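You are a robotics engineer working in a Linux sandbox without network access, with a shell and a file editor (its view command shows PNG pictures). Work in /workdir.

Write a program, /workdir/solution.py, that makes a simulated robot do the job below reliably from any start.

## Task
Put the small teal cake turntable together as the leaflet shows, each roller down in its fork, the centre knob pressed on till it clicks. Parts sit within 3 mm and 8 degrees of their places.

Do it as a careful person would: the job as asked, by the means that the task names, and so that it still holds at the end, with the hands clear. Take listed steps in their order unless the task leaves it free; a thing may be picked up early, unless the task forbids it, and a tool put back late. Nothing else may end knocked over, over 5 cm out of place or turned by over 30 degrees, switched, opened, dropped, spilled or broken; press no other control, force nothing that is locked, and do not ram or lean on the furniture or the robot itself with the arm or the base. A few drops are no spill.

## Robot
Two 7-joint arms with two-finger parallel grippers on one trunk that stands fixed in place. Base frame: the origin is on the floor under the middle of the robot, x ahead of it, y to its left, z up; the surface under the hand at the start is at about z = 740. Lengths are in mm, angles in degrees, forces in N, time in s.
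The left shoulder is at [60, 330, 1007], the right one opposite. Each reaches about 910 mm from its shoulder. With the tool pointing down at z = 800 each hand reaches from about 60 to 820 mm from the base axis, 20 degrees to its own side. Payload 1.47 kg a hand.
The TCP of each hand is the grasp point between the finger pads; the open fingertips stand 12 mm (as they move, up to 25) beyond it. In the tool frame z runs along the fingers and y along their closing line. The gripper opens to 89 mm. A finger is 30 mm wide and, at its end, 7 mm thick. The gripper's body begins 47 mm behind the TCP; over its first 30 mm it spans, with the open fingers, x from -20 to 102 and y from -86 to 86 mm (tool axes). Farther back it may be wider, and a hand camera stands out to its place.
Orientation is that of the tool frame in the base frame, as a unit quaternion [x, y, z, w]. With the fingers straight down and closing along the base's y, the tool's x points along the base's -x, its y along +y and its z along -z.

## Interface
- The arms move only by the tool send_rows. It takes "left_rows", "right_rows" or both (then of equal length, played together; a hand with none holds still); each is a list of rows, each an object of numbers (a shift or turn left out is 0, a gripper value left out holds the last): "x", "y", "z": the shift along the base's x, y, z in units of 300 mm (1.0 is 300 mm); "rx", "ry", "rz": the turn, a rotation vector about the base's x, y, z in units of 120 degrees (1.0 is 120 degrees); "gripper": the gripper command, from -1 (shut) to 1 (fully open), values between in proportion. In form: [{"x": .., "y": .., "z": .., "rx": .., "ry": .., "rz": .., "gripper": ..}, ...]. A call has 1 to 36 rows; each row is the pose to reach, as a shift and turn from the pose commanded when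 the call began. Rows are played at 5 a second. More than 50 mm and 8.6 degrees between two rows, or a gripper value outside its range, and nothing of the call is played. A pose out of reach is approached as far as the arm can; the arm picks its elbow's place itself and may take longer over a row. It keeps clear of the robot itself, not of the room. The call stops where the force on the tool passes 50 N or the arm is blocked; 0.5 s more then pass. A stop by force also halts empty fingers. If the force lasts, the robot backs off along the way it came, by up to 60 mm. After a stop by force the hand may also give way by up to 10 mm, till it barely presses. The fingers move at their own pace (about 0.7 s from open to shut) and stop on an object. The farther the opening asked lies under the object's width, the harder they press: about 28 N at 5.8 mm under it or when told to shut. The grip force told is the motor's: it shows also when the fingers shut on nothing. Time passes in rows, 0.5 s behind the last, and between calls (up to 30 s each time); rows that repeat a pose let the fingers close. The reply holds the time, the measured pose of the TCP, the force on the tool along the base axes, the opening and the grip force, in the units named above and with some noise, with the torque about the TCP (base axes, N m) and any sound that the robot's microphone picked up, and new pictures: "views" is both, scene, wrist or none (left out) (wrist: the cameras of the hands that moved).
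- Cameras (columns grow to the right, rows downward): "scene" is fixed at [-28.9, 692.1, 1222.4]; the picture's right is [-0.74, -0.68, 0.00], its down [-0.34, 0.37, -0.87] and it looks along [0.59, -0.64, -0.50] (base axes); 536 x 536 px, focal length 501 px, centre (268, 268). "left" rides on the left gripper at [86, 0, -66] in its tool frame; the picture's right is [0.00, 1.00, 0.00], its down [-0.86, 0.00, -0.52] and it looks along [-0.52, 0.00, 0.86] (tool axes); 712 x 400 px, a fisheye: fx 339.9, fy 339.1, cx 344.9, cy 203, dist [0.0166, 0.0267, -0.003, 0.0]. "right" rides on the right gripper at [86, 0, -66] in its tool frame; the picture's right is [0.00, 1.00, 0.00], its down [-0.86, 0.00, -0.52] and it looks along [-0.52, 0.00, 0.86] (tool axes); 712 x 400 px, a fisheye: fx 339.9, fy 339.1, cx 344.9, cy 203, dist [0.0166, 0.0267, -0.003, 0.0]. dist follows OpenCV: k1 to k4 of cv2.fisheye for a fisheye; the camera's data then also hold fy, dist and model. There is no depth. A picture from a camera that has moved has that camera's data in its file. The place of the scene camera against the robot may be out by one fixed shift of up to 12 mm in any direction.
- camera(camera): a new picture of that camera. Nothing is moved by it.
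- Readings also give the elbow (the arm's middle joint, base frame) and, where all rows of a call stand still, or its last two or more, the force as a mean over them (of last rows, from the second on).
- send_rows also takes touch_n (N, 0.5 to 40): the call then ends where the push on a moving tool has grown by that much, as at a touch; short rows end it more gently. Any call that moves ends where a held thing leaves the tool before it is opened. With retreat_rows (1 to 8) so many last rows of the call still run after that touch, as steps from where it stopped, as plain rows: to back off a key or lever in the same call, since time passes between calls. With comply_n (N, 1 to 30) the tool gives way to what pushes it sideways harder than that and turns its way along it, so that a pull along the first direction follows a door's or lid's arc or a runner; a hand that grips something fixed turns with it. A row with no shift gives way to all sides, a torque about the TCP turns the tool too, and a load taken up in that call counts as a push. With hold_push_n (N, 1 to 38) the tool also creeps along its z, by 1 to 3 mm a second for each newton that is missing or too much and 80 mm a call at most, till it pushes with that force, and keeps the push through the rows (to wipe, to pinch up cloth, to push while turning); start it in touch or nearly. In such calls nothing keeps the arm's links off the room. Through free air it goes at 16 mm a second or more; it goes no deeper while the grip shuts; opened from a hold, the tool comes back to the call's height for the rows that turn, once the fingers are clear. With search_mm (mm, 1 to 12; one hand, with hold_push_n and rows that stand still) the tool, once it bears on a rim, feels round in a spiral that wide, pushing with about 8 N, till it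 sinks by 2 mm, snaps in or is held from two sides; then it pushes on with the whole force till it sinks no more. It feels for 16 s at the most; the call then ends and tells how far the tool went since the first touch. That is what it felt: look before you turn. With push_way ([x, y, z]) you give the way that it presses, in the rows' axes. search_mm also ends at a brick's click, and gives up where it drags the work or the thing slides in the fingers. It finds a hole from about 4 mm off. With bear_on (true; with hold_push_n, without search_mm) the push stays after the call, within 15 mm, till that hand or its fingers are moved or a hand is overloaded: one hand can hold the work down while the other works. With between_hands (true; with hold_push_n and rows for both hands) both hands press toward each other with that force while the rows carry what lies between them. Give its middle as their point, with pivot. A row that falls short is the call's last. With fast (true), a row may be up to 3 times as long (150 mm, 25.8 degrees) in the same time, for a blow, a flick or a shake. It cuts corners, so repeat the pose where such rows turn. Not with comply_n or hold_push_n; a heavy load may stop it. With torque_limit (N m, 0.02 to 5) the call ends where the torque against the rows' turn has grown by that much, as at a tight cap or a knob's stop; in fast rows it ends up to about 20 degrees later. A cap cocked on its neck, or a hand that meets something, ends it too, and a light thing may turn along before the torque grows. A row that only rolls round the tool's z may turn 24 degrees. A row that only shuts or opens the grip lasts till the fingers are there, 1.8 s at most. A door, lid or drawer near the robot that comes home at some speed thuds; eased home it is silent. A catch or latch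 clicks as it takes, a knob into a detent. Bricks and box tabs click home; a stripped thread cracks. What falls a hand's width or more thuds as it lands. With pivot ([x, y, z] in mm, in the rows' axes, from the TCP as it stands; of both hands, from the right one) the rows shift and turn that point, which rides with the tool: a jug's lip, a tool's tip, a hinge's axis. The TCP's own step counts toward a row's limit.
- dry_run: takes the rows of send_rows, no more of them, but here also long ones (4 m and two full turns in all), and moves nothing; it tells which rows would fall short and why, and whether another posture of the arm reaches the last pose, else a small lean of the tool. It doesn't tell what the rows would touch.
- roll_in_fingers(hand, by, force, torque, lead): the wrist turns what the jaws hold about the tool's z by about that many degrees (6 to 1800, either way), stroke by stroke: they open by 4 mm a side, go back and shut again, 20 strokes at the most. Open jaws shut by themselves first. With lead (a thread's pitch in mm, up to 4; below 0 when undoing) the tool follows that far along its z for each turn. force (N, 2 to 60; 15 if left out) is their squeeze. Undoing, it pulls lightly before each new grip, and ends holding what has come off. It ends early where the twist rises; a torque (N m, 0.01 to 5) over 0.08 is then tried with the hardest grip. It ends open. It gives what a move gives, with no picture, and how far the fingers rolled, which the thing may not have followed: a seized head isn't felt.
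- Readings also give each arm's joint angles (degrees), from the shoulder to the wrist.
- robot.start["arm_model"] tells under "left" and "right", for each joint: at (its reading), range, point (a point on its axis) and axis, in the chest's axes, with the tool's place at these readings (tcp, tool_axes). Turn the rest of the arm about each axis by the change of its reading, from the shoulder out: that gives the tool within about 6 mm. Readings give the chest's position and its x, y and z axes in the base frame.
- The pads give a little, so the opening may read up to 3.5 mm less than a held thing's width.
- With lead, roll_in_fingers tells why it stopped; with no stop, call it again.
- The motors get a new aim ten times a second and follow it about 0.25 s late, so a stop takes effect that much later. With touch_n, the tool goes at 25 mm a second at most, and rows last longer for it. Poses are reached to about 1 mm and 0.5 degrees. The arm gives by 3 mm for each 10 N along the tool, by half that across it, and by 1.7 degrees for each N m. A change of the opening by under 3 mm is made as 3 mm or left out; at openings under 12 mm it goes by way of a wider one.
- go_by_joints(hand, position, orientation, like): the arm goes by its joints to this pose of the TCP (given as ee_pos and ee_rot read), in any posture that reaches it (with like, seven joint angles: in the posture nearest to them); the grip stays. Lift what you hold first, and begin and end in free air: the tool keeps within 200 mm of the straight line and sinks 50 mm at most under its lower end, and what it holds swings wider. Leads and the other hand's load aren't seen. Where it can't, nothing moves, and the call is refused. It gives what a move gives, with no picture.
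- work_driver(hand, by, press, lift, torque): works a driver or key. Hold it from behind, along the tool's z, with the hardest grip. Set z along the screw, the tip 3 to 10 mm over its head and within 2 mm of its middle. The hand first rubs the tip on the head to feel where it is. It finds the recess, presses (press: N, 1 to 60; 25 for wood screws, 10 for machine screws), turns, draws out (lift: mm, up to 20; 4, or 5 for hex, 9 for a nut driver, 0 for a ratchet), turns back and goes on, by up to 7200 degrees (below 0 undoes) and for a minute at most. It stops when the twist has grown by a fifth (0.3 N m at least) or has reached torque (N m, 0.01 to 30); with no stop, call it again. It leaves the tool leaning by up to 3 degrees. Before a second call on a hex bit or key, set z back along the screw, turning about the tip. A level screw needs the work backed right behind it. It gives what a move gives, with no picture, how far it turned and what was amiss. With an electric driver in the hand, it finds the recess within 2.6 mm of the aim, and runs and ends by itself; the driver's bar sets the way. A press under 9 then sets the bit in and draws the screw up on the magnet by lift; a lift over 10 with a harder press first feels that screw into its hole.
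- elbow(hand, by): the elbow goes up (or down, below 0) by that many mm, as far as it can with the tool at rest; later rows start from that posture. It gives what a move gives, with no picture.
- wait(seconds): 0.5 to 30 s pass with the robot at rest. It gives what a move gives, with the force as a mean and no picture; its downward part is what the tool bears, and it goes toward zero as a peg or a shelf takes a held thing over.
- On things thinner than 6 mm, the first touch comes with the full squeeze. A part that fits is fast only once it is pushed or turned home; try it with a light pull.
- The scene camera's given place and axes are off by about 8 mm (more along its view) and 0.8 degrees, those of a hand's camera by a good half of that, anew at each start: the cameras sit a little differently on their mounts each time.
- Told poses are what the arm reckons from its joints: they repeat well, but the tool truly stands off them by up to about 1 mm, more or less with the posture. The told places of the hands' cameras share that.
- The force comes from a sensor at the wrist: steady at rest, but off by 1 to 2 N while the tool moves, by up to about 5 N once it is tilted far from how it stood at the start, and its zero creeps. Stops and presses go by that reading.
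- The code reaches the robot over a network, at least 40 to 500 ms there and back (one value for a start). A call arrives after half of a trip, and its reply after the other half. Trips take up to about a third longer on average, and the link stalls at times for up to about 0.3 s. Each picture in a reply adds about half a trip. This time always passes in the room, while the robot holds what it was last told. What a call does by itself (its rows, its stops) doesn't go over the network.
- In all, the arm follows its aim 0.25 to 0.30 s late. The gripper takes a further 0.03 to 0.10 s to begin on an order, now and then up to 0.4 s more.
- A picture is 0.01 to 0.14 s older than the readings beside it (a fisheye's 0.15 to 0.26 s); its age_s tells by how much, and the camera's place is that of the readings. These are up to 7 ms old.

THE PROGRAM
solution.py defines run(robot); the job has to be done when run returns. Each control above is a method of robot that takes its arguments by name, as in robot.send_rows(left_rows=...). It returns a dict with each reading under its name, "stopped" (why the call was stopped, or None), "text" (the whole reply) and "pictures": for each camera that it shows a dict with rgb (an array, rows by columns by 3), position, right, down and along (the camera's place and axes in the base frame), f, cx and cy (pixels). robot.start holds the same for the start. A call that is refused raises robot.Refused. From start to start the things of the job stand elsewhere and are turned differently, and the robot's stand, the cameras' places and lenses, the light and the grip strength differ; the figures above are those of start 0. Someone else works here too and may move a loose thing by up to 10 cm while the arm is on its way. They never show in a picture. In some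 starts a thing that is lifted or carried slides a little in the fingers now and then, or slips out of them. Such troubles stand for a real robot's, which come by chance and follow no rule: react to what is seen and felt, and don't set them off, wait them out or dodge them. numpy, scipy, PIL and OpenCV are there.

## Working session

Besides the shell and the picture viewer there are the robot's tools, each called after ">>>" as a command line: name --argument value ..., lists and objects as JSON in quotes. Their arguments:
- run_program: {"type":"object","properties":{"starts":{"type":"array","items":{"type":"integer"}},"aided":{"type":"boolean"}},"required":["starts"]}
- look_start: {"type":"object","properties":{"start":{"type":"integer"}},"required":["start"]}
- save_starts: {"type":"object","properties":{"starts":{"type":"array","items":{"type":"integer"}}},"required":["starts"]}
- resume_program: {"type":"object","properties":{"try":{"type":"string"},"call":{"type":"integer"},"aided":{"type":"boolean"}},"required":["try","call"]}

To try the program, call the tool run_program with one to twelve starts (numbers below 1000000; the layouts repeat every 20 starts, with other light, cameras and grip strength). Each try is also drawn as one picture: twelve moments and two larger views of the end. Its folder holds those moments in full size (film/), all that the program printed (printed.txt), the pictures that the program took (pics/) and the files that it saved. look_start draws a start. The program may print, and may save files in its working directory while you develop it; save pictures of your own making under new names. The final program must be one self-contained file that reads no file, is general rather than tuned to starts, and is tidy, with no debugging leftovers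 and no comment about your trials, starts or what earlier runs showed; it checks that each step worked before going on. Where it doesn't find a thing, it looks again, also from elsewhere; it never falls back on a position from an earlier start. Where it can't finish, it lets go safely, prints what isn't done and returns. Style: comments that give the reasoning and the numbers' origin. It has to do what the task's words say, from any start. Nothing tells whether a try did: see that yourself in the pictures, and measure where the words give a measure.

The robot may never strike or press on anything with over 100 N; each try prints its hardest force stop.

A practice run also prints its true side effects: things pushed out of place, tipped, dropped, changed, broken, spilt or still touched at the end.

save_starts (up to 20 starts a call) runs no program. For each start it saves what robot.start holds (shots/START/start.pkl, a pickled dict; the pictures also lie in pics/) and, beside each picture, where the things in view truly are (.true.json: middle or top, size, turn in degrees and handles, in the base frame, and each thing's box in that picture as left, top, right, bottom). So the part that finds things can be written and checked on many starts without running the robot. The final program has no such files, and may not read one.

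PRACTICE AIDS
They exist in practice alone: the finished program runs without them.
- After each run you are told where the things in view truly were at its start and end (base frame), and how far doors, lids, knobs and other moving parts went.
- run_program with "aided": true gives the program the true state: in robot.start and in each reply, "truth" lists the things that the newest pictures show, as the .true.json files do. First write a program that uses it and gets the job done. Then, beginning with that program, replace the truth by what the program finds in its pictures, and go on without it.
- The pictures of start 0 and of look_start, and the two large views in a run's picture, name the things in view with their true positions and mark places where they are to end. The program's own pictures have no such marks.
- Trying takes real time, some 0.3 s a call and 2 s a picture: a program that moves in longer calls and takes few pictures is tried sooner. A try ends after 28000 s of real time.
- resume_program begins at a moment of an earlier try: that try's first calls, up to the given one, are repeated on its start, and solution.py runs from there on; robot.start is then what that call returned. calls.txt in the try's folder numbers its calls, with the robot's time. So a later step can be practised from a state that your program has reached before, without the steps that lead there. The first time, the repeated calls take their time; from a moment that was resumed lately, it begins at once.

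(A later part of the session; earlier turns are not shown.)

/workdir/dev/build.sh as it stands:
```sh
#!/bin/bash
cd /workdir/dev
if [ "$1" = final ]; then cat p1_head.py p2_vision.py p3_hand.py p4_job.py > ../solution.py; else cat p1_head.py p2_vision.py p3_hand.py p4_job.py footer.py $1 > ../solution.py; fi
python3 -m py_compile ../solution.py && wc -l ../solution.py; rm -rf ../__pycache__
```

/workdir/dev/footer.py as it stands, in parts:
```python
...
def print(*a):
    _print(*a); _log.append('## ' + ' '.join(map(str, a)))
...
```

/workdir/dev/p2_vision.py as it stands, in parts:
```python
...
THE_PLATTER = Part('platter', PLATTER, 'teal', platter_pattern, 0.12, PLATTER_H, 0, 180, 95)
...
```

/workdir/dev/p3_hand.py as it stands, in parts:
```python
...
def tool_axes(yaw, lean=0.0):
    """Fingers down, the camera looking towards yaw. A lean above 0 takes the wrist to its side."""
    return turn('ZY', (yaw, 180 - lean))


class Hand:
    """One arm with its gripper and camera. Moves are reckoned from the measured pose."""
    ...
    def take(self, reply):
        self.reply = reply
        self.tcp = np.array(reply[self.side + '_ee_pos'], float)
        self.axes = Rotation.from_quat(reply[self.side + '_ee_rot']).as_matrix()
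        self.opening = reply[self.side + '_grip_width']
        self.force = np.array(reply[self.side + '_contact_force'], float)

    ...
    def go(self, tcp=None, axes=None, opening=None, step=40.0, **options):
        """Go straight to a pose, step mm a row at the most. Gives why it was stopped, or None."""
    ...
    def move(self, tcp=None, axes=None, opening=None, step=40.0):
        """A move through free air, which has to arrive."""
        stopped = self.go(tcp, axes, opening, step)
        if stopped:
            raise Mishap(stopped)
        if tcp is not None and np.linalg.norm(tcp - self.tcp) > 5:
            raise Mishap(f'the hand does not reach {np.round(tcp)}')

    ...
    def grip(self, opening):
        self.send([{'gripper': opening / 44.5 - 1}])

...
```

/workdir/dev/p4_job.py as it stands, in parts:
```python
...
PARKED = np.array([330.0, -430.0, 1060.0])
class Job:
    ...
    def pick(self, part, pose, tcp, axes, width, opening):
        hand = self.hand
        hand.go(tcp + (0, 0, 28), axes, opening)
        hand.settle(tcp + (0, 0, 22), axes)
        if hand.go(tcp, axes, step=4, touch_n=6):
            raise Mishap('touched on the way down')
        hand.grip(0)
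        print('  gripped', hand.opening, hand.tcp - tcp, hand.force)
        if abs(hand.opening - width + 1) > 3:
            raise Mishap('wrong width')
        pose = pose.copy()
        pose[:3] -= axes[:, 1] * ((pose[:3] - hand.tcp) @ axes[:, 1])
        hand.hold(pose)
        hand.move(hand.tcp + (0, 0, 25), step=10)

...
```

```bash
cd /workdir && tail -14 runs/009_start0/log.txt | cut -c1-300
```

```text
## fit_bush
40.8 l n1  at [492.8  92.7 865.1] yaw 70 err [ 0.3  -0.5   0.18] f [0.3 0.5 0.2] w 88.7 j [54, 14, -21, 118, -8, 52, -72] 
43.3 l n9  at [368.8  42.5 864.6] yaw 0 err [-0.3   0.18 -0.32] f [ 0.1 -0.4  0.4] w 40.0 j [53, -1, -10, 136, 0, 44, -137] 
    view 10
46.0 l n2  at [404.5   7.6 824.2] yaw 0 err [ 0.4   0.28 -0.72] f [-0.4 -0.2  0.1] w 40.0 j [58, 13, -15, 127, 5, 41, -140] 
    view 11
##   inspect bush [404.03   7.59 740.64   0.     0.     0.  ] 0.94
48.3 l n1  at [404.2   7.8 797.1] yaw -0 err [0.17 0.21 0.22] f [-0.2 -0.4  0. ] w 34.0 j [57, 16, -14, 128, 6, 36, -142] 
49.2 l n1  at [403.7   7.1 791. ] yaw 0 err [-0.33 -0.49  0.12] f [0.1 0.1 0.2] w 33.7 j [57, 17, -14, 128, 7, 36, -142] 
50.1 l n1  at [404.    7.9 791. ] yaw -0 err [-0.03  0.31  0.12] f [-0.4 -0.1  0. ] w 34.0 j [57, 17, -13, 128, 7, 35, -142] 
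52.0 l n6 {'touch_n': 6} at [404.3   6.9 768.8] yaw -0 err [ 0.27 -0.69 -0.08] f [-0.2 -0.1  0. ] w 34.0 j [56, 20, -12, 128, 8, 33, -142] 
53.3 l n1  at [403.9   7.1 768.9] yaw -0 err [-0.4  0.2  0.1] f [-0.3 -0.3  0.2] w 21.2 j [56, 20, -12, 128, 8, 32, -142] 
##   gripped 21.2 [-0.13 -0.49  0.02] [-0.3 -0.3  0.2]
54.9 l n3  at [403.6   7.  794.2] yaw -0 err [-0.3 -0.1  0.3] f [ 0.1 -0.2  0.2] w 0.0 j [56, 17, -13, 128, 6, 36, -141] stopped in row 3 (left hand): the held thing left the tool; the commanded pose is now the measured one
```

View /workdir/runs/009_start0/film.png

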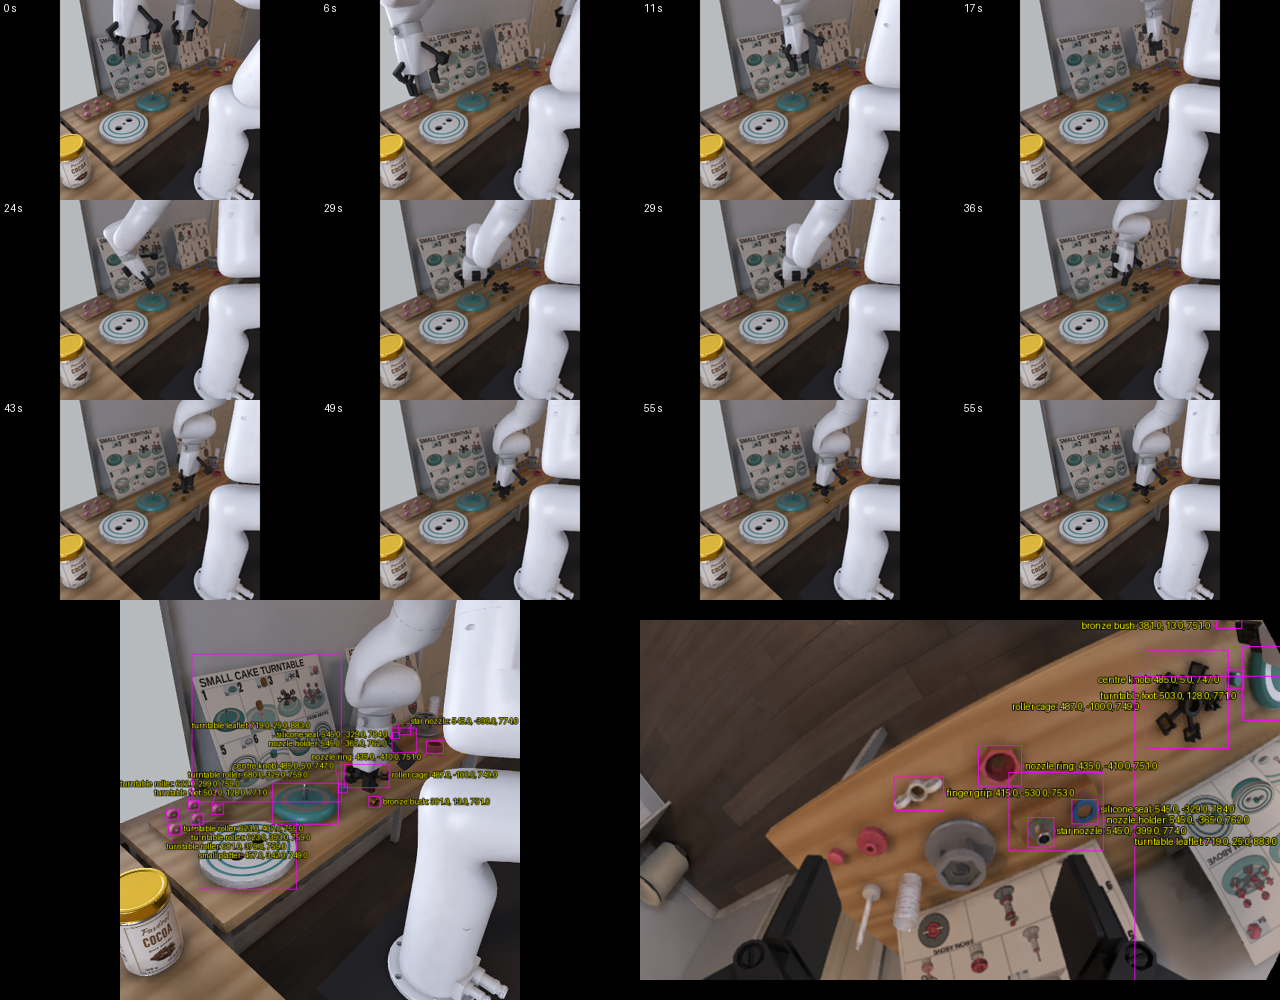

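```bash
cd /workdir/dev && python3 - <<'E'
s=open('p4_job.py').read()
s=s.replace("        hand.grip(0)\n","        hand.grip(width - (8 if part is THE_PLATTER else 4))\n")
open('p4_job.py','w').write(s)
E
./build.sh
```

```text
773 ../solution.py
```

>>> run_program --starts '[0,1,2]'

```text
start 0: the program crashed; ended at 57 s after 47 calls; force stops 0; side effects: none; picture: runs/010_start0/film.png
truly, at the start (base frame, mm): turntable foot middle [503.0, 128.0, 771.0], turned -84.0 degrees; bronze bush middle [404.0, 7.0, 749.0], turned -75.0 degrees; roller cage middle [487.0, -100.0, 749.0], turned -1.0 degrees; turntable roller middle [623.0, 407.0, 759.0], turned -90.0 degrees; turntable roller middle [623.0, 353.0, 759.0], turned -90.0 degrees; turntable roller middle [622.0, 299.0, 759.0], turned -90.0 degrees; turntable roller middle [681.0, 379.0, 759.0], turned -90.0 degrees; turntable roller middle [680.0, 325.0, 759.0], turned -90.0 degrees; small platter middle [457.0, 342.0, 749.0], turned 100.0 degrees; centre knob middle [485.0, 5.0, 747.0], turned 159.0 degrees; turntable leaflet middle [719.0, 25.0, 883.0], turned -90.0 degrees; cocoa tin middle [382.0, 580.0, 804.0], turned -90.0 degrees; silicone seal middle [545.0, -329.0, 784.0], turned -90.0 degrees; roller holder middle [652.0, 353.0, 746.0], turned -90.0 degrees; nozzle holder middle [545.0, -365.0, 762.0], turned -90.0 degrees; star nozzle middle [545.0, -399.0, 774.0], turned -90.0 degrees
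truly, at the end (base frame, mm): 
calibrated [ 2.77 -2.42  4.51 -0.34  0.36 -0.  ] [503.5  128.37 760.37] 0.9276315789473685
bush [[404.2, 7.2, 740.8, 0.0]]
cage [[486.6, -100.3, 739.4, -1.3]]
roller [[622.9, 406.8, 759.9, 3.3], [622.5, 299.0, 759.8, 1.5], [681.0, 379.5, 760.0, 3.4], [681.0, 325.5, 759.7, 3.5], [622.6, 352.8, 759.9, 3.4]]
platter [[457.0, 341.7, 740.1, 99.5]]
knob [[484.8, 4.9, 740.4, 0.0]]
fit_bush
  inspect bush [404.26   7.68 740.46   0.     0.     0.  ] 0.97
  gripped 21.2 [ 0.74 -0.18 -0.53] [-0.1  0.1  0.2]
Traceback (most recent call last):
  File "solution.py", line 771, in run
    try: _run(robot)
         ~~~~^^^^^^^
  File "solution.py", line 744, in run
    step()
    ~~~~^^
  File "solution.py", line 657, in fit_bush
    self.measure_foot(self.bring(THE_BUSH, make_pose(self.foot[:3], yaw), SPINDLE_H + 12))
                      ~~~~~~~~~~^^^^^^^^^^^^^^^^^^^^^^^^^^^^^^^^^^^^^^^^^^^^^^^^^^^^^^^^^
  File "solution.py", line 627, in bring
    self.travel(*hand.pose_for(above), step=step)
    ~~~~~~~~~~~^^^^^^^^^^^^^^^^^^^^^^^^^^^^^^^^^^
  File "solution.py", line 575, in travel
    self.rise(height)
    ~~~~~~~~~^^^^^^^^
  File "solution.py", line 515, in rise
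    self.hand.move(np.array([*self.hand.tcp[:2], z]))
    ~~~~~~~~~~~~~~^^^^^^^^^^^^^^^^^^^^^^^^^^^^^^^^^^^
  File "solution.py", line 457, in move
    raise Mishap(stopped)
<run_path>.Mishap: stopped in row 2 (left hand): the held thing left the tool; the commanded pose is now the measured one

start 1: the program crashed; ended at 59 s after 48 calls; force stops 0; side effects: none; picture: runs/010_start1/film.png
truly, at the start (base frame, mm): turntable foot middle [590.0, 142.0, 771.0], turned -88.0 degrees; bronze bush middle [495.0, 8.0, 749.0], turned 121.0 degrees; roller cage middle [596.0, -162.0, 749.0], turned -84.0 degrees; turntable roller middle [703.0, 399.0, 759.0], turned -88.0 degrees; turntable roller middle [705.0, 345.0, 759.0], turned -88.0 degrees; turntable roller middle [707.0, 291.0, 759.0], turned -88.0 degrees; turntable roller middle [762.0, 374.0, 759.0], turned -88.0 degrees; turntable roller middle [764.0, 320.0, 759.0], turned -88.0 degrees; small platter middle [556.0, 357.0, 749.0], turned 174.0 degrees; centre knob middle [441.0, -78.0, 747.0], turned -137.0 degrees; turntable leaflet middle [769.0, 25.0, 883.0], turned -90.0 degrees; silicone seal middle [595.0, -329.0, 784.0], turned -90.0 degrees; cocoa tin middle [432.0, 580.0, 804.0], turned -90.0 degrees; nozzle holder middle [595.0, -365.0, 762.0], turned -90.0 degrees
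truly, at the end (base frame, mm): turntable foot middle [590.0, 142.0, 771.0], turned -88.0 degrees; bronze bush middle [489.0, 38.0, 751.0], turned -175.0 degrees; roller cage middle [596.0, -162.0, 749.0], turned -84.0 degrees; turntable roller middle [703.0, 399.0, 759.0], turned -88.0 degrees; turntable roller middle [705.0, 345.0, 759.0], turned -88.0 degrees; turntable roller middle [707.0, 291.0, 759.0], turned -88.0 degrees; turntable roller middle [762.0, 374.0, 759.0], turned -88.0 degrees; turntable roller middle [764.0, 320.0, 759.0], turned -88.0 degrees; small platter middle [556.0, 357.0, 749.0], turned 174.0 degrees; centre knob middle [441.0, -78.0, 747.0], turned -137.0 degrees; turntable leaflet middle [769.0, 25.0, 883.0], turned -90.0 degrees; nozzle ring middle [485.0, -410.0, 751.0], turned -90.0 degrees; finger grip middle [465.0, -530.0, 753.0], turned -90.0 degrees; silicone seal middle [595.0, -329.0, 784.0], turned -90.0 degrees; star nozzle middle [595.0, -399.0, 774.0], turned -90.0 degrees; nozzle holder middle [595.0, -365.0, 762.0], turned -90.0 degrees
calibrated [ 1.67  3.62 -0.88 -0.36  0.09  0.04] [590.23 142.83 760.39] 0.9144736842105263
bush [[496.1, 7.3, 741.5, 0.0]]
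cage [[598.0, -160.4, 739.3, 60.3]]
roller [[703.4, 399.7, 759.4, 2.3], [707.3, 291.4, 759.0, 4.2], [704.9, 345.4, 759.9, 4.3]]
platter [[555.7, 357.1, 740.2, 174.0]]
knob [[441.9, -77.8, 740.5, 0.0]]
fit_bush
  inspect bush [496.26   7.72 740.34   0.     0.     0.  ] 0.88
  gripped 22.1 [-0.06 -1.32 -0.75] [ 0.3 -0.1  0.5]
Traceback (most recent call last):
  File "solution.py", line 771, in run
    try: _run(robot)
         ~~~~^^^^^^^
  File "solution.py", line 744, in run
    step()
    ~~~~^^
  File "solution.py", line 657, in fit_bush
    self.measure_foot(self.bring(THE_BUSH, make_pose(self.foot[:3], yaw), SPINDLE_H + 12))
                      ~~~~~~~~~~^^^^^^^^^^^^^^^^^^^^^^^^^^^^^^^^^^^^^^^^^^^^^^^^^^^^^^^^^
  File "solution.py", line 627, in bring
    self.travel(*hand.pose_for(above), step=step)
    ~~~~~~~~~~~^^^^^^^^^^^^^^^^^^^^^^^^^^^^^^^^^^
  File "solution.py", line 575, in travel
    self.rise(height)
    ~~~~~~~~~^^^^^^^^
  File "solution.py", line 515, in rise
    self.hand.move(np.array([*self.hand.tcp[:2], z]))
    ~~~~~~~~~~~~~~^^^^^^^^^^^^^^^^^^^^^^^^^^^^^^^^^^^
  File "solution.py", line 457, in move
    raise Mishap(stopped)
<run_path>.Mishap: stopped in row 2 (left hand): the held thing left the tool; the commanded pose is now the measured one

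start 2: the program crashed; ended at 14 s after 11 calls; force stops 0; side effects: none; picture: runs/010_start2/film.png
truly, at the start (base frame, mm): turntable foot middle [521.0, 56.0, 771.0], turned -92.0 degrees; bronze bush middle [584.0, 182.0, 749.0], turned 178.0 degrees; roller cage middle [514.0, -189.0, 749.0], turned 21.0 degrees; turntable roller middle [656.0, 403.0, 759.0], turned -90.0 degrees; turntable roller middle [656.0, 349.0, 759.0], turned -90.0 degrees; turntable roller middle [656.0, 295.0, 759.0], turned -90.0 degrees; turntable roller middle [714.0, 376.0, 759.0], turned -90.0 degrees; turntable roller middle [714.0, 322.0, 759.0], turned -90.0 degrees; small platter middle [498.0, 362.0, 749.0], turned -162.0 degrees; centre knob middle [405.0, 64.0, 747.0], turned -53.0 degrees; turntable leaflet middle [699.0, -23.0, 883.0], turned -90.0 degrees; cocoa tin middle [382.0, 580.0, 804.0], turned -90.0 degrees; silicone seal middle [545.0, -329.0, 784.0], turned -90.0 degrees; choc spread jar middle [622.0, 630.0, 796.0], turned -90.0 degrees; roller holder middle [685.0, 350.0, 746.0], turned -90.0 degrees; birthday candle middle [446.0, 728.0, 788.0], turned -90.0 degrees
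truly, at the end (base frame, mm): turntable foot middle [521.0, 56.0, 771.0], turned -92.0 degrees; bronze bush middle [584.0, 182.0, 749.0], turned 178.0 degrees; roller cage middle [514.0, -189.0, 749.0], turned 21.0 degrees; turntable roller middle [656.0, 403.0, 759.0], turned -90.0 degrees; turntable roller middle [656.0, 349.0, 759.0], turned -90.0 degrees; turntable roller middle [656.0, 295.0, 759.0], turned -90.0 degrees; turntable roller middle [714.0, 376.0, 759.0], turned -90.0 degrees; turntable roller middle [714.0, 322.0, 759.0], turned -90.0 degrees; small platter middle [498.0, 362.0, 749.0], turned -162.0 degrees; centre knob middle [405.0, 64.0, 747.0], turned -53.0 degrees; turntable leaflet middle [699.0, -23.0, 883.0], turned -90.0 degrees; nozzle ring middle [435.0, -410.0, 751.0], turned -90.0 degrees; finger grip middle [415.0, -530.0, 753.0], turned -90.0 degrees; star nozzle middle [545.0, -399.0, 774.0], turned -90.0 degrees; silicone seal middle [545.0, -329.0, 784.0], turned -90.0 degrees; nozzle holder middle [545.0, -365.0, 762.0], turned -90.0 degrees
Traceback (most recent call last):
  File "solution.py", line 771, in run
    try: _run(robot)
         ~~~~^^^^^^^
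  File "solution.py", line 741, in run
    job.survey()
    ~~~~~~~~~~^^
  File "solution.py", line 536, in survey
    views = [self.overview(420, y) for y in (420, 300, 170, 40, -90)]
             ~~~~~~~~~~~~~^^^^^^^^
  File "solution.py", line 510, in overview
    self.hand.move(np.array([x, y, self.table + 230]), tool_axes(15, -10), 89)
    ~~~~~~~~~~~~~~^^^^^^^^^^^^^^^^^^^^^^^^^^^^^^^^^^^^^^^^^^^^^^^^^^^^^^^^^^^^
  File "solution.py", line 459, in move
    raise Mishap(f'the hand does not reach {np.round(tcp)}')
<run_path>.Mishap: the hand does not reach [420.  40. 970.]
```

```bash
cd /workdir && for r in 010_start0 010_start1; do tail -8 runs/$r/log.txt | cut -c1-300; done; cat runs/010_start2/log.txt | cut -c1-400
```

```text
48.8 l n1  at [404.3   7.3 790.6] yaw 0 err [ 0.04 -0.38 -0.43] f [0.  0.  0.4] w 34.0 j [56, 17, -13, 128, 6, 35, -141] 
49.7 l n1  at [404.3   8.3 791.3] yaw 0 err [0.04 0.62 0.27] f [-0.5 -0.1  0.5] w 34.0 j [56, 17, -13, 128, 7, 36, -142] 
50.6 l n1  at [403.8   7.6 791.2] yaw 0 err [-0.46 -0.08  0.17] f [0. 0. 0.] w 34.0 j [56, 17, -13, 128, 6, 35, -141] 
52.5 l n6 {'touch_n': 6} at [405.    7.5 768.2] yaw 0 err [ 0.74 -0.18 -0.83] f [-0.1  0.2  0.3] w 33.7 j [55, 20, -12, 128, 7, 32, -142] 
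54.2 l n1  at [405.    7.5 768.5] yaw 0 err [0.  0.  0.3] f [-0.1  0.1  0.2] w 21.2 j [55, 20, -12, 128, 7, 32, -142] 
##   gripped 21.2 [ 0.74 -0.18 -0.53] [-0.1  0.1  0.2]
55.5 l n3  at [404.6   7.8 793.6] yaw 0 err [-0.4  0.3  0.1] f [ 0.2 -0.4 -0.2] w 21.2 j [55, 17, -12, 128, 6, 36, -141] 
56.8 l n2  at [404.7   7.5 847.5] yaw 0 err [ 0.1  -0.3   0.43] f [ 0.1  0.  -0.2] w 18.4 j [55, 10, -12, 126, 3, 44, -139] stopped in row 2 (left hand): the held thing left the tool; the commanded pose is now the measured one
51.0 l n1  at [496.8   7.  791.6] yaw 0 err [ 0.54 -0.72  0.55] f [ 0.4 -0.2  0.4] w 33.6 j [58, 30, -24, 110, 18, 43, -155] 
51.9 l n1  at [495.8   8.4 790.3] yaw 0 err [-0.46  0.68 -0.75] f [ 0.  -0.2  0.2] w 33.6 j [58, 30, -24, 111, 18, 43, -155] 
52.8 l n1  at [496.5   8.1 791.3] yaw -0 err [0.24 0.38 0.25] f [ 0.1 -0.3  0.5] w 33.6 j [59, 30, -24, 111, 17, 43, -155] 
54.6 l n6 {'touch_n': 6} at [496.3   7.3 768.7] yaw 0 err [ 0.04 -0.42 -0.35] f [0.3 0.  0.3] w 33.6 j [58, 32, -23, 111, 18, 40, -155] 
55.9 l n1  at [496.2   6.4 768.3] yaw 0 err [-0.1 -0.9 -0.4] f [ 0.3 -0.1  0.5] w 22.1 j [57, 32, -22, 110, 18, 41, -156] 
##   gripped 22.1 [-0.06 -1.32 -0.75] [ 0.3 -0.1  0.5]
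57.2 l n3  at [495.5   7.  793.5] yaw 0 err [-0.7  0.6  0.2] f [-0.1  0.1  0.1] w 22.1 j [59, 30, -25, 110, 18, 44, -155] 
58.7 l n2  at [495.7   6.7 847.4] yaw 0 err [ 0.2  -0.3   0.31] f [ 0.  -0.2  0.3] w 17.3 j [60, 24, -26, 109, 14, 50, -152] stopped in row 2 (left hand): the held thing left the tool; the commanded pose is now the measured one
3.6 r n11  at [ 330.4 -429.8 1059.6] yaw -30 err [ 0.4  0.2 -0.4] f [0.1 0.1 0.3] w 88.8 j [7, -40, -19, 134, -12, 85, -156] 
5.0 l n3  at [420.  419.5 970.4] yaw 15 err [ 0.  -0.5  0.4] f [-0.2 -0.3  0.1] w 88.8 j [-45, -12, 28, 126, 6, 75, 176] 
    view 0
7.9 l n3  at [420.  299.8 970. ] yaw 15 err [ 0.  -0.2  0. ] f [-0.4  0.1 -0.2] w 88.8 j [-67, -30, 60, 127, 26, 81, 175] 
    view 1
10.9 l n4  at [420.  170.4 970.4] yaw 15 err [0.  0.4 0.4] f [-0.2  0.1 -0.1] w 88.8 j [-75, -55, 70, 120, 49, 98, 175] 
    view 2
14.0 l n4  at [419.7  60.5 968.9] yaw 15 err [-0.3 20.5 -1.1] f [-0.2  0.1 -0.3] w 88.8 j [-97, -101, 47, 106, 88, 144, 176] left hand out of reach, approached as far as the arm can: row 4 (row 4: joint 7 at its end (1 is at the shoulder); short by 20.0 mm and 0.0 degrees)
```

View /workdir/runs/010_start0/film.png

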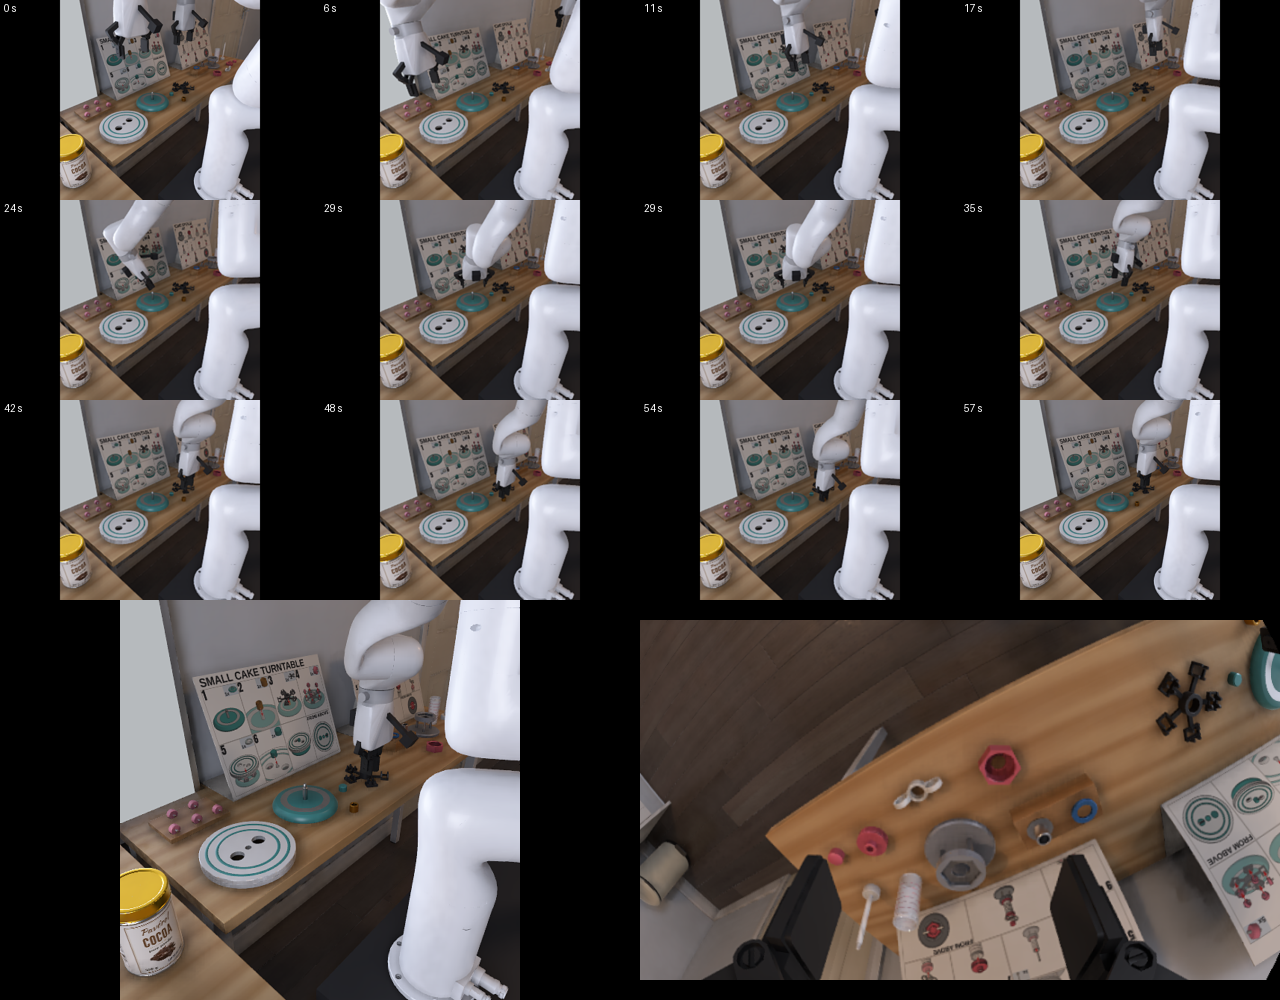

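```bash
cd /workdir && python3 - <<'E'
import pickle, numpy as np
for s in range(40):
    d=pickle.load(open(f'shots/{s}/start.pkl','rb'))
    print(s,np.round(d['left_ee_pos']).astype(int),np.round(d['left_joint angles']).astype(int),np.round(d['right_ee_pos']).astype(int),np.round(d['right_joint angles']).astype(int), np.round(d['chest position']))
print(d['arm_model']['left'])
print(d.keys())
E
cat dev/ex4.py dev/base.py
```

```text
0 [ 398  318 1058] [  45  -34  -32  127  -18   83 -160] [ 461  -36 1020] [  16    4   21  104   -2   73 -143] [   0.    0. 1007.]
1 [ 376  270 1090] [  47  -34  -25  124  -14   88 -154] [ 462  -29 1001] [  25    5   12  105   -1   70 -142] [   0.    0. 1007.]
2 [ 403  397 1084] [-40 -28  22 122  10  84 159] [ 462  -29 1051] [  29    4    8   98   -1   78 -143] [   0.    0. 1007.]
3 [ 386  511 1065] [-62 -24  27 121  11  80 141] [ 463    5 1029] [  30    9   11   96   -2   75 -139] [  -0.    0. 1007.]
4 [ 491  405 1063] [-80 -19  60 109  17  81 156] [ 483  -83 1089] [  19    2   11   94    0   84 -149] [  -0.    0. 1007.]
5 [ 447  445 1060] [-40 -16  20 117   6  78 159] [ 463   14 1010] [  31   10   11   97   -2   73 -138] [  -0.    0. 1007.]
6 [ 418  458 1016] [-42 -20  19 128   7  71 154] [463   1 997] [  30    9   11  101   -2   70 -139] [  -0.    0. 1007.]
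7 [ 394  377 1087] [-36 -30  21 123  10  85 161] [ 488  -66 1037] [  10    5   22  100   -2   75 -147] [  -0.    0. 1007.]
8 [500 416 995] [-41  -6  29 118   3  67 167] [ 462   13 1089] [  30   11   12   84   -2   86 -138] [  -0.    0. 1007.]
9 [ 470  403 1072] [-79 -25  56 112  21  84 152] [ 461  -45 1016] [  30    3    5  106    0   72 -144] [  -0.    0. 1007.]
10 [ 431  376 1071] [-67 -32  45 119  22  85 151] [ 493  -15 1064] [  20   12   18   87   -4   82 -141] [  -0.   -0. 1007.]
11 [ 431  316 1023] [  51  -28  -40  128  -19   76 -161] [ 462  -22 1002] [  26    6   12  104   -1   70 -142] [  -0.   -0. 1007.]
12 [ 375  380 1065] [-63 -43  37 128  24  88 145] [ 390  -25 1063] [  80   -7  -35  108   -4   78 -134] [   0.   -0. 1007.]
13 [ 391  364 1046] [-57 -39  38 130  23  84 151] [ 462   33 1015] [  35   13    8   94   -2   74 -137] [  -0.   -0. 1007.]
14 [ 389  397 1072] [-43 -31  23 126  12  83 156] [ 462   10 1064] [  30   10   11   89   -2   81 -138] [   0.    0. 1007.]
15 [ 483  421 1024] [-81 -20  60 116  18  74 153] [461 -36 982] [  24    5   13  109   -1   67 -143] [   0.    0. 1007.]
16 [ 448  440 1088] [-81 -26  51 111  20  87 146] [ 463    2 1058] [  25    9   16   92   -2   80 -139] [   0.    0. 1007.]
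17 [ 369  336 1090] [-59 -45  36 125  25  94 150] [ 459  -61 1000] [  30    1    4  110    0   69 -146] [   0.   -0. 1007.]
18 [ 441  465 1030] [-26 -14   6 122   2  73 159] [ 462  -19 1022] [  29    6    9  101   -1   73 -142] [  -0.    0. 1007.]
19 [ 432  473 1034] [-28 -16   6 122   2  74 158] [ 463  -10 1012] [  30    7   10  101   -1   72 -140] [   0.    0. 1007.]
20 [ 381  342 1076] [-43 -37  29 127  17  87 160] [462  16 991] [  31   11   11  100   -2   70 -138] [  -0.    0. 1007.]
21 [ 486  393 1074] [-56 -13  42 109   9  81 164] [ 390  -30 1074] [  38   -6    4  106    0   80 -138] [   0.   -0. 1007.]
22 [ 408  344 1032] [-60 -39  44 129  26  82 152] [ 383  -81 1055] [  44  -14   -6  117   -1   77 -141] [  -0.   -0. 1007.]
23 [ 437  486 1037] [-51 -15  26 120   7  74 152] [ 387   57 1061] [  46    5    4   95    0   80 -130] [  -0.    0. 1007.]
24 [ 433  404 1054] [-51 -23  33 122  13  79 157] [ 495  -85 1037] [   8    4   22  101   -2   75 -149] [   0.   -0. 1007.]
25 [ 402  499 1041] [-73 -25  38 124  16  77 139] [ 456   78 1027] [  42   18    4   84   -1   78 -133] [  -0.    0. 1007.]
26 [438 468 995] [-26 -14   6 127   1  67 159] [ 526  -13 1055] [  18   18   21   80   -7   83 -142] [  -0.   -0. 1007.]
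27 [ 429  436 1084] [-39 -20  19 116   6  82 158] [ 536  -38 1029] [   6   18   31   86   -9   78 -142] [  -0.   -0. 1007.]
28 [ 437  503 1062] [-79 -19  46 114  14  80 143] [ 390  -28 1053] [  38   -6    4  110    0   77 -138] [  -0.   -0. 1007.]
29 [ 496  404 1012] [-90 -25  70 116  24  75 151] [ 463  -11 1087] [  26    7   14   89   -2   84 -140] [   0.    0. 1007.]
30 [ 360  292 1092] [  70  -50  -38  125  -28   97 -140] [ 534  -63 1026] [   7   14   26   91   -6   76 -146] [  -0.   -0. 1007.]
31 [ 498  435 1057] [-81 -13  61 108  11  78 157] [ 388  -53 1052] [  36  -10    4  113    1   76 -140] [   0.    0. 1007.]
32 [ 367  282 1091] [  70  -47  -38  124  -27   95 -140] [ 516  -31 1045] [   7   15   31   87   -8   80 -142] [   0.    0. 1007.]
33 [ 389  352 1072] [-42 -34  28 126  15  85 160] [ 510   24 1039] [  26   20   15   80   -5   80 -139] [   0.    0. 1007.]
34 [ 438  417 1090] [-77 -30  48 114  22  88 146] [ 462   10 1044] [  31   10   10   93   -2   78 -139] [  -0.    0. 1007.]
35 [ 397  355 1087] [-41 -31  27 122  14  86 162] [462 -34 997] [  21    5   16  107   -2   69 -143] [  -0.    0. 1007.]
36 [435 339 994] [  63  -35  -53  130  -28   75 -156] [ 388  -51 1066] [  36  -10    4  111    1   79 -140] [  -0.    0. 1007.]
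37 [ 364  286 1092] [  71  -48  -38  124  -28   96 -140] [ 462  -23 1055] [  25    5   13   96   -1   79 -142] [   0.    0. 1007.]
38 [ 442  410 1085] [-52 -21  32 115  11  83 158] [460  49 987] [  38   15    6   95   -2   70 -135] [   0.   -0. 1007.]
39 [ 424  481 1010] [-28 -16   5 126   2  70 156] [ 516  -12 1064] [  17   17   22   81   -6   83 -141] [   0.   -0. 1007.]
{'at': [-28.16, -16.19, 5.0, 126.49, 1.51, 69.51, 156.05], 'range': [[-175.0, 175.0], [-116.0, 118.0], [-175.0, 175.0], [-3.0, 181.0], [-175.0, 175.0], [-95.0, 178.0], [-175.0, 175.0]], 'point': [[60.0, 330.0, 0.0], [60.0, 330.0, 0.0], [-12.0, 291.4, 281.4], [34.4, 311.1, 296.0], [353.5, 450.2, 249.5], [353.5, 450.2, 249.5], [423.2, 481.0, 152.7]], 'axis': [[0.0, 0.0, -1.0], [-0.472, 0.8816, 0.0], [0.2459, 0.1316, -0.9603], [-0.3964, 0.9178, 0.0243], [-0.8574, -0.3795, 0.3477], [-0.4049, 0.9144, -0.0003], [-0.0025, -0.0007, 1.0]], 'slides': [False, False, False, False, False, False, False], 'tcp': [423.6, 481.1, 2.9], 'tool_axes': [[-1.0, 0.0012, -0.0025], [0.0012, 1.0, 0.0007], [0.0025, 0.0007, -1.0]]}
dict_keys(['stopped', 'text', 'time', 'left_ee_pos', 'left_ee_rot', 'left_contact_force', 'left_torque', 'left_grip_width', 'left_grip_force', 'left_joint angles', 'left_elbow', 'right_ee_pos', 'right_ee_rot', 'right_contact_force', 'right_torque', 'right_grip_width', 'right_grip_force', 'right_joint angles', 'right_elbow', 'chest position', 'chest axes', 'pictures', 'arm_model'])
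def tip(w): return 12 + math.sqrt(55**2 - (35.47 - (88.7 - w) / 2)**2) - 42.04
def show(a, tag):
    print(tag, a.p, a.f, a.r[a.name+'_torque'], 'w', a.w, a.r[a.name+'_grip_force'], (a.r['stopped'] or '')[:20], a.r.get('sound'), a.r[a.name+'_joint angles'])
def run(robot):
    L, Rr = Arm(robot, 'left'), Arm(robot, 'right')
    out = {}
    Rr.go([350, -380, 1050])
    c = np.array([456.95, 341.74, 757.8])
    for tilt, d in ((45, 5), (45, 7.5), (35, 6), (35, 4)):
        R = down(9.7, -tilt); t = math.radians(tilt)
        shift = R.apply([-1, 0, 0]); shift[2] = 0; shift /= np.linalg.norm(shift)
        half = d * (math.tan(t) + 1 / math.tan(t)) / 2
        w = 2 * (31 - math.sqrt(14**2 - half**2))
        p = c - [0, 0, d] + shift * d * (1 / math.tan(t) - math.tan(t)) / 2 - R.apply([-15, 0, tip(w)])
        print('---', tilt, d, w, p)
        L.go(p + [0, 0, 40], R, grip=w + 8, hold=2); L.go(p + [0, 0, 12], hold=2); out[f'a{tilt}{d}'] = L.pic()
        L.go(p, touch_n=4, step=3); L.go(p, hold=2); show(L, f'in')
        L.go(grip=0); show(L, 'shut')
        L.go(p + [0, 0, 15], step=5, hold=3); show(L, 'up'); out[f'b{tilt}{d}'] = L.pic()
        L.take(robot.wait(seconds=10)); show(L, 'wait'); out[f'c{tilt}{d}'] = L.pic()
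        L.go(p, touch_n=4, step=3); show(L, 'down')
        L.go(L.p, grip=w + 8); L.go(p + [0, 0, 40])
    print([k for k in L.r])
    L.go([600, 350, 900], down(0), grip=30)
    L.go([680, 350, 830])
    L.go([760, 350, 830], touch_n=4, step=3); show(L, 'wall'); print(L.r['text'][-300:])
    L.go([600, 350, 900])
    pickle.dump(out, open('ex.pkl', 'wb'))
import math, pickle
import numpy as np, cv2
from scipy.spatial.transform import Rotation as Rot

DOWN = Rot.from_quat([0, 1, 0, 0])
def down(yaw=0.0, pitch=0.0):
    return Rot.from_euler('z', yaw, degrees=True) * Rot.from_euler('y', -pitch, degrees=True) * DOWN

class Arm:
    def __init__(s, robot, name):
        s.robot, s.name = robot, name
        s.take(robot.start); s.sync()
    def take(s, r):
        s.r = r
        s.p = np.array(r[s.name + '_ee_pos'], float)
        s.R = Rot.from_quat(r[s.name + '_ee_rot'])
        s.f = np.array(r[s.name + '_contact_force'], float)
        s.w = r[s.name + '_grip_width']
    def sync(s):
        s.cp, s.cR = s.p.copy(), s.R
    def go(s, p=None, R=None, grip=None, step=45.0, turn=8.0, hold=0, **kw):
        p = s.cp if p is None else np.array(p, float)
        R = s.cR if R is None else R
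        d = p - s.p; rv = (R * s.R.inv()).as_rotvec(degrees=True)
        n = max(1, math.ceil(np.linalg.norm(d) / step), math.ceil(np.linalg.norm(rv) / turn))
        fr = [(i + 1) / n for i in range(n)] + [1.0] * hold
        done = 0.0
        while fr:
            part, fr = fr[:36], fr[36:]
            rows = []
            for t in part:
                a = d * (t - done) / 300; b = rv * (t - done) / 120
                row = dict(x=a[0], y=a[1], z=a[2], rx=b[0], ry=b[1], rz=b[2])
                if grip is not None: row['gripper'] = grip / 44.5 - 1
                rows.append({k: float(v) for k, v in row.items()})
            r = s.robot.send_rows(**{s.name + '_rows': rows}, **kw)
            s.take(r); done = part[-1]
            if r['stopped']:
                print('STOP', s.name, r['stopped']); s.sync(); return r
        s.cp, s.cR = p, R
        return r
    def pic(s):
        r = s.robot.camera(camera=s.name)
        q = dict(r['pictures'][s.name]); q['tcp'] = s.p; q['quat'] = s.R.as_quat(); q['w'] = s.w; q['joints']=s.r[s.name+'_joint angles']
        return q

def look(a, target, dist, yaw, pitch, off=0, grip=None):
    R = down(yaw, pitch)
    along = R.apply(Rot.from_euler('y', -off, degrees=True).inv().apply([-0.517, 0, 0.856]))
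    p = np.array(target) - along * dist - R.apply([86, 0, -66])
    r = a.go(p, R, hold=2, grip=grip)
    print(a.name, p.round(1), a.p, yaw, pitch, r['stopped'])
    return a.pic()
```

```bash
cd /workdir/dev
cat > ex5.py <<'E'

def _run(robot):
    job = Job(robot); hand = job.hand
    Hand(robot, 'right').move(PARKED, tool_axes(-30))
    hand.take(robot.go_by_joints(hand='left', position=[420, 300, 970], orientation=Rotation.from_matrix(tool_axes(15, -10)).as_quat().tolist(), like=[48, -17, -41, 128, -7, 75, -153]))
    print(hand.reply['text'][-600:])
    def truth(name):
        r = robot.camera(camera='left')
        t = [t for t in r['truth'] if t['name'] == name] if isinstance(r['truth'], list) else r['truth']
        return t
    hand.move(np.array([420, 100, 950.]), tool_axes(0))
    print(robot.camera(camera='left')['truth'])
    for name, h in (('bronze bush', 19), ('centre knob', 15)):
        for trial in range(4):
            hand.move(np.array([420, 30, 900.]), tool_axes(0), 36)
            t = truth(name)
            if not t: break
            t = t[0]; print(name, trial, t)
            c = np.array(t['centre'], float)
            if abs(c[2] - 740 - h / 2) > 1.2: break
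            p = np.array([c[0], c[1], 769])
            try:
                hand.move(p + (0, 0, 30)); hand.move(p, step=10); hand.grip(18)
                for k in range(8):
                    hand.move(hand.tcp + (0, 0, 10), step=10 if trial else 3)
                print('up', hand.opening, hand.reply['left_grip_force'], truth(name), hand.tcp)
                hand.move(hand.tcp + (0, 100, 0)); hand.move(p + (0, 0, 80))
                print('back', hand.opening, truth(name), hand.tcp)
                hand.move(p + (0, 0, 15)); hand.go(p, step=3, touch_n=4); hand.grip(36); hand.move(p + (0, 0, 40))
            except Mishap as m:
                print('MISHAP', m, hand.tcp, hand.reply['text'][-400:])
                hand.take(robot.wait(seconds=2))
E
./build.sh ex5.py
```

```text
805 ../solution.py
```

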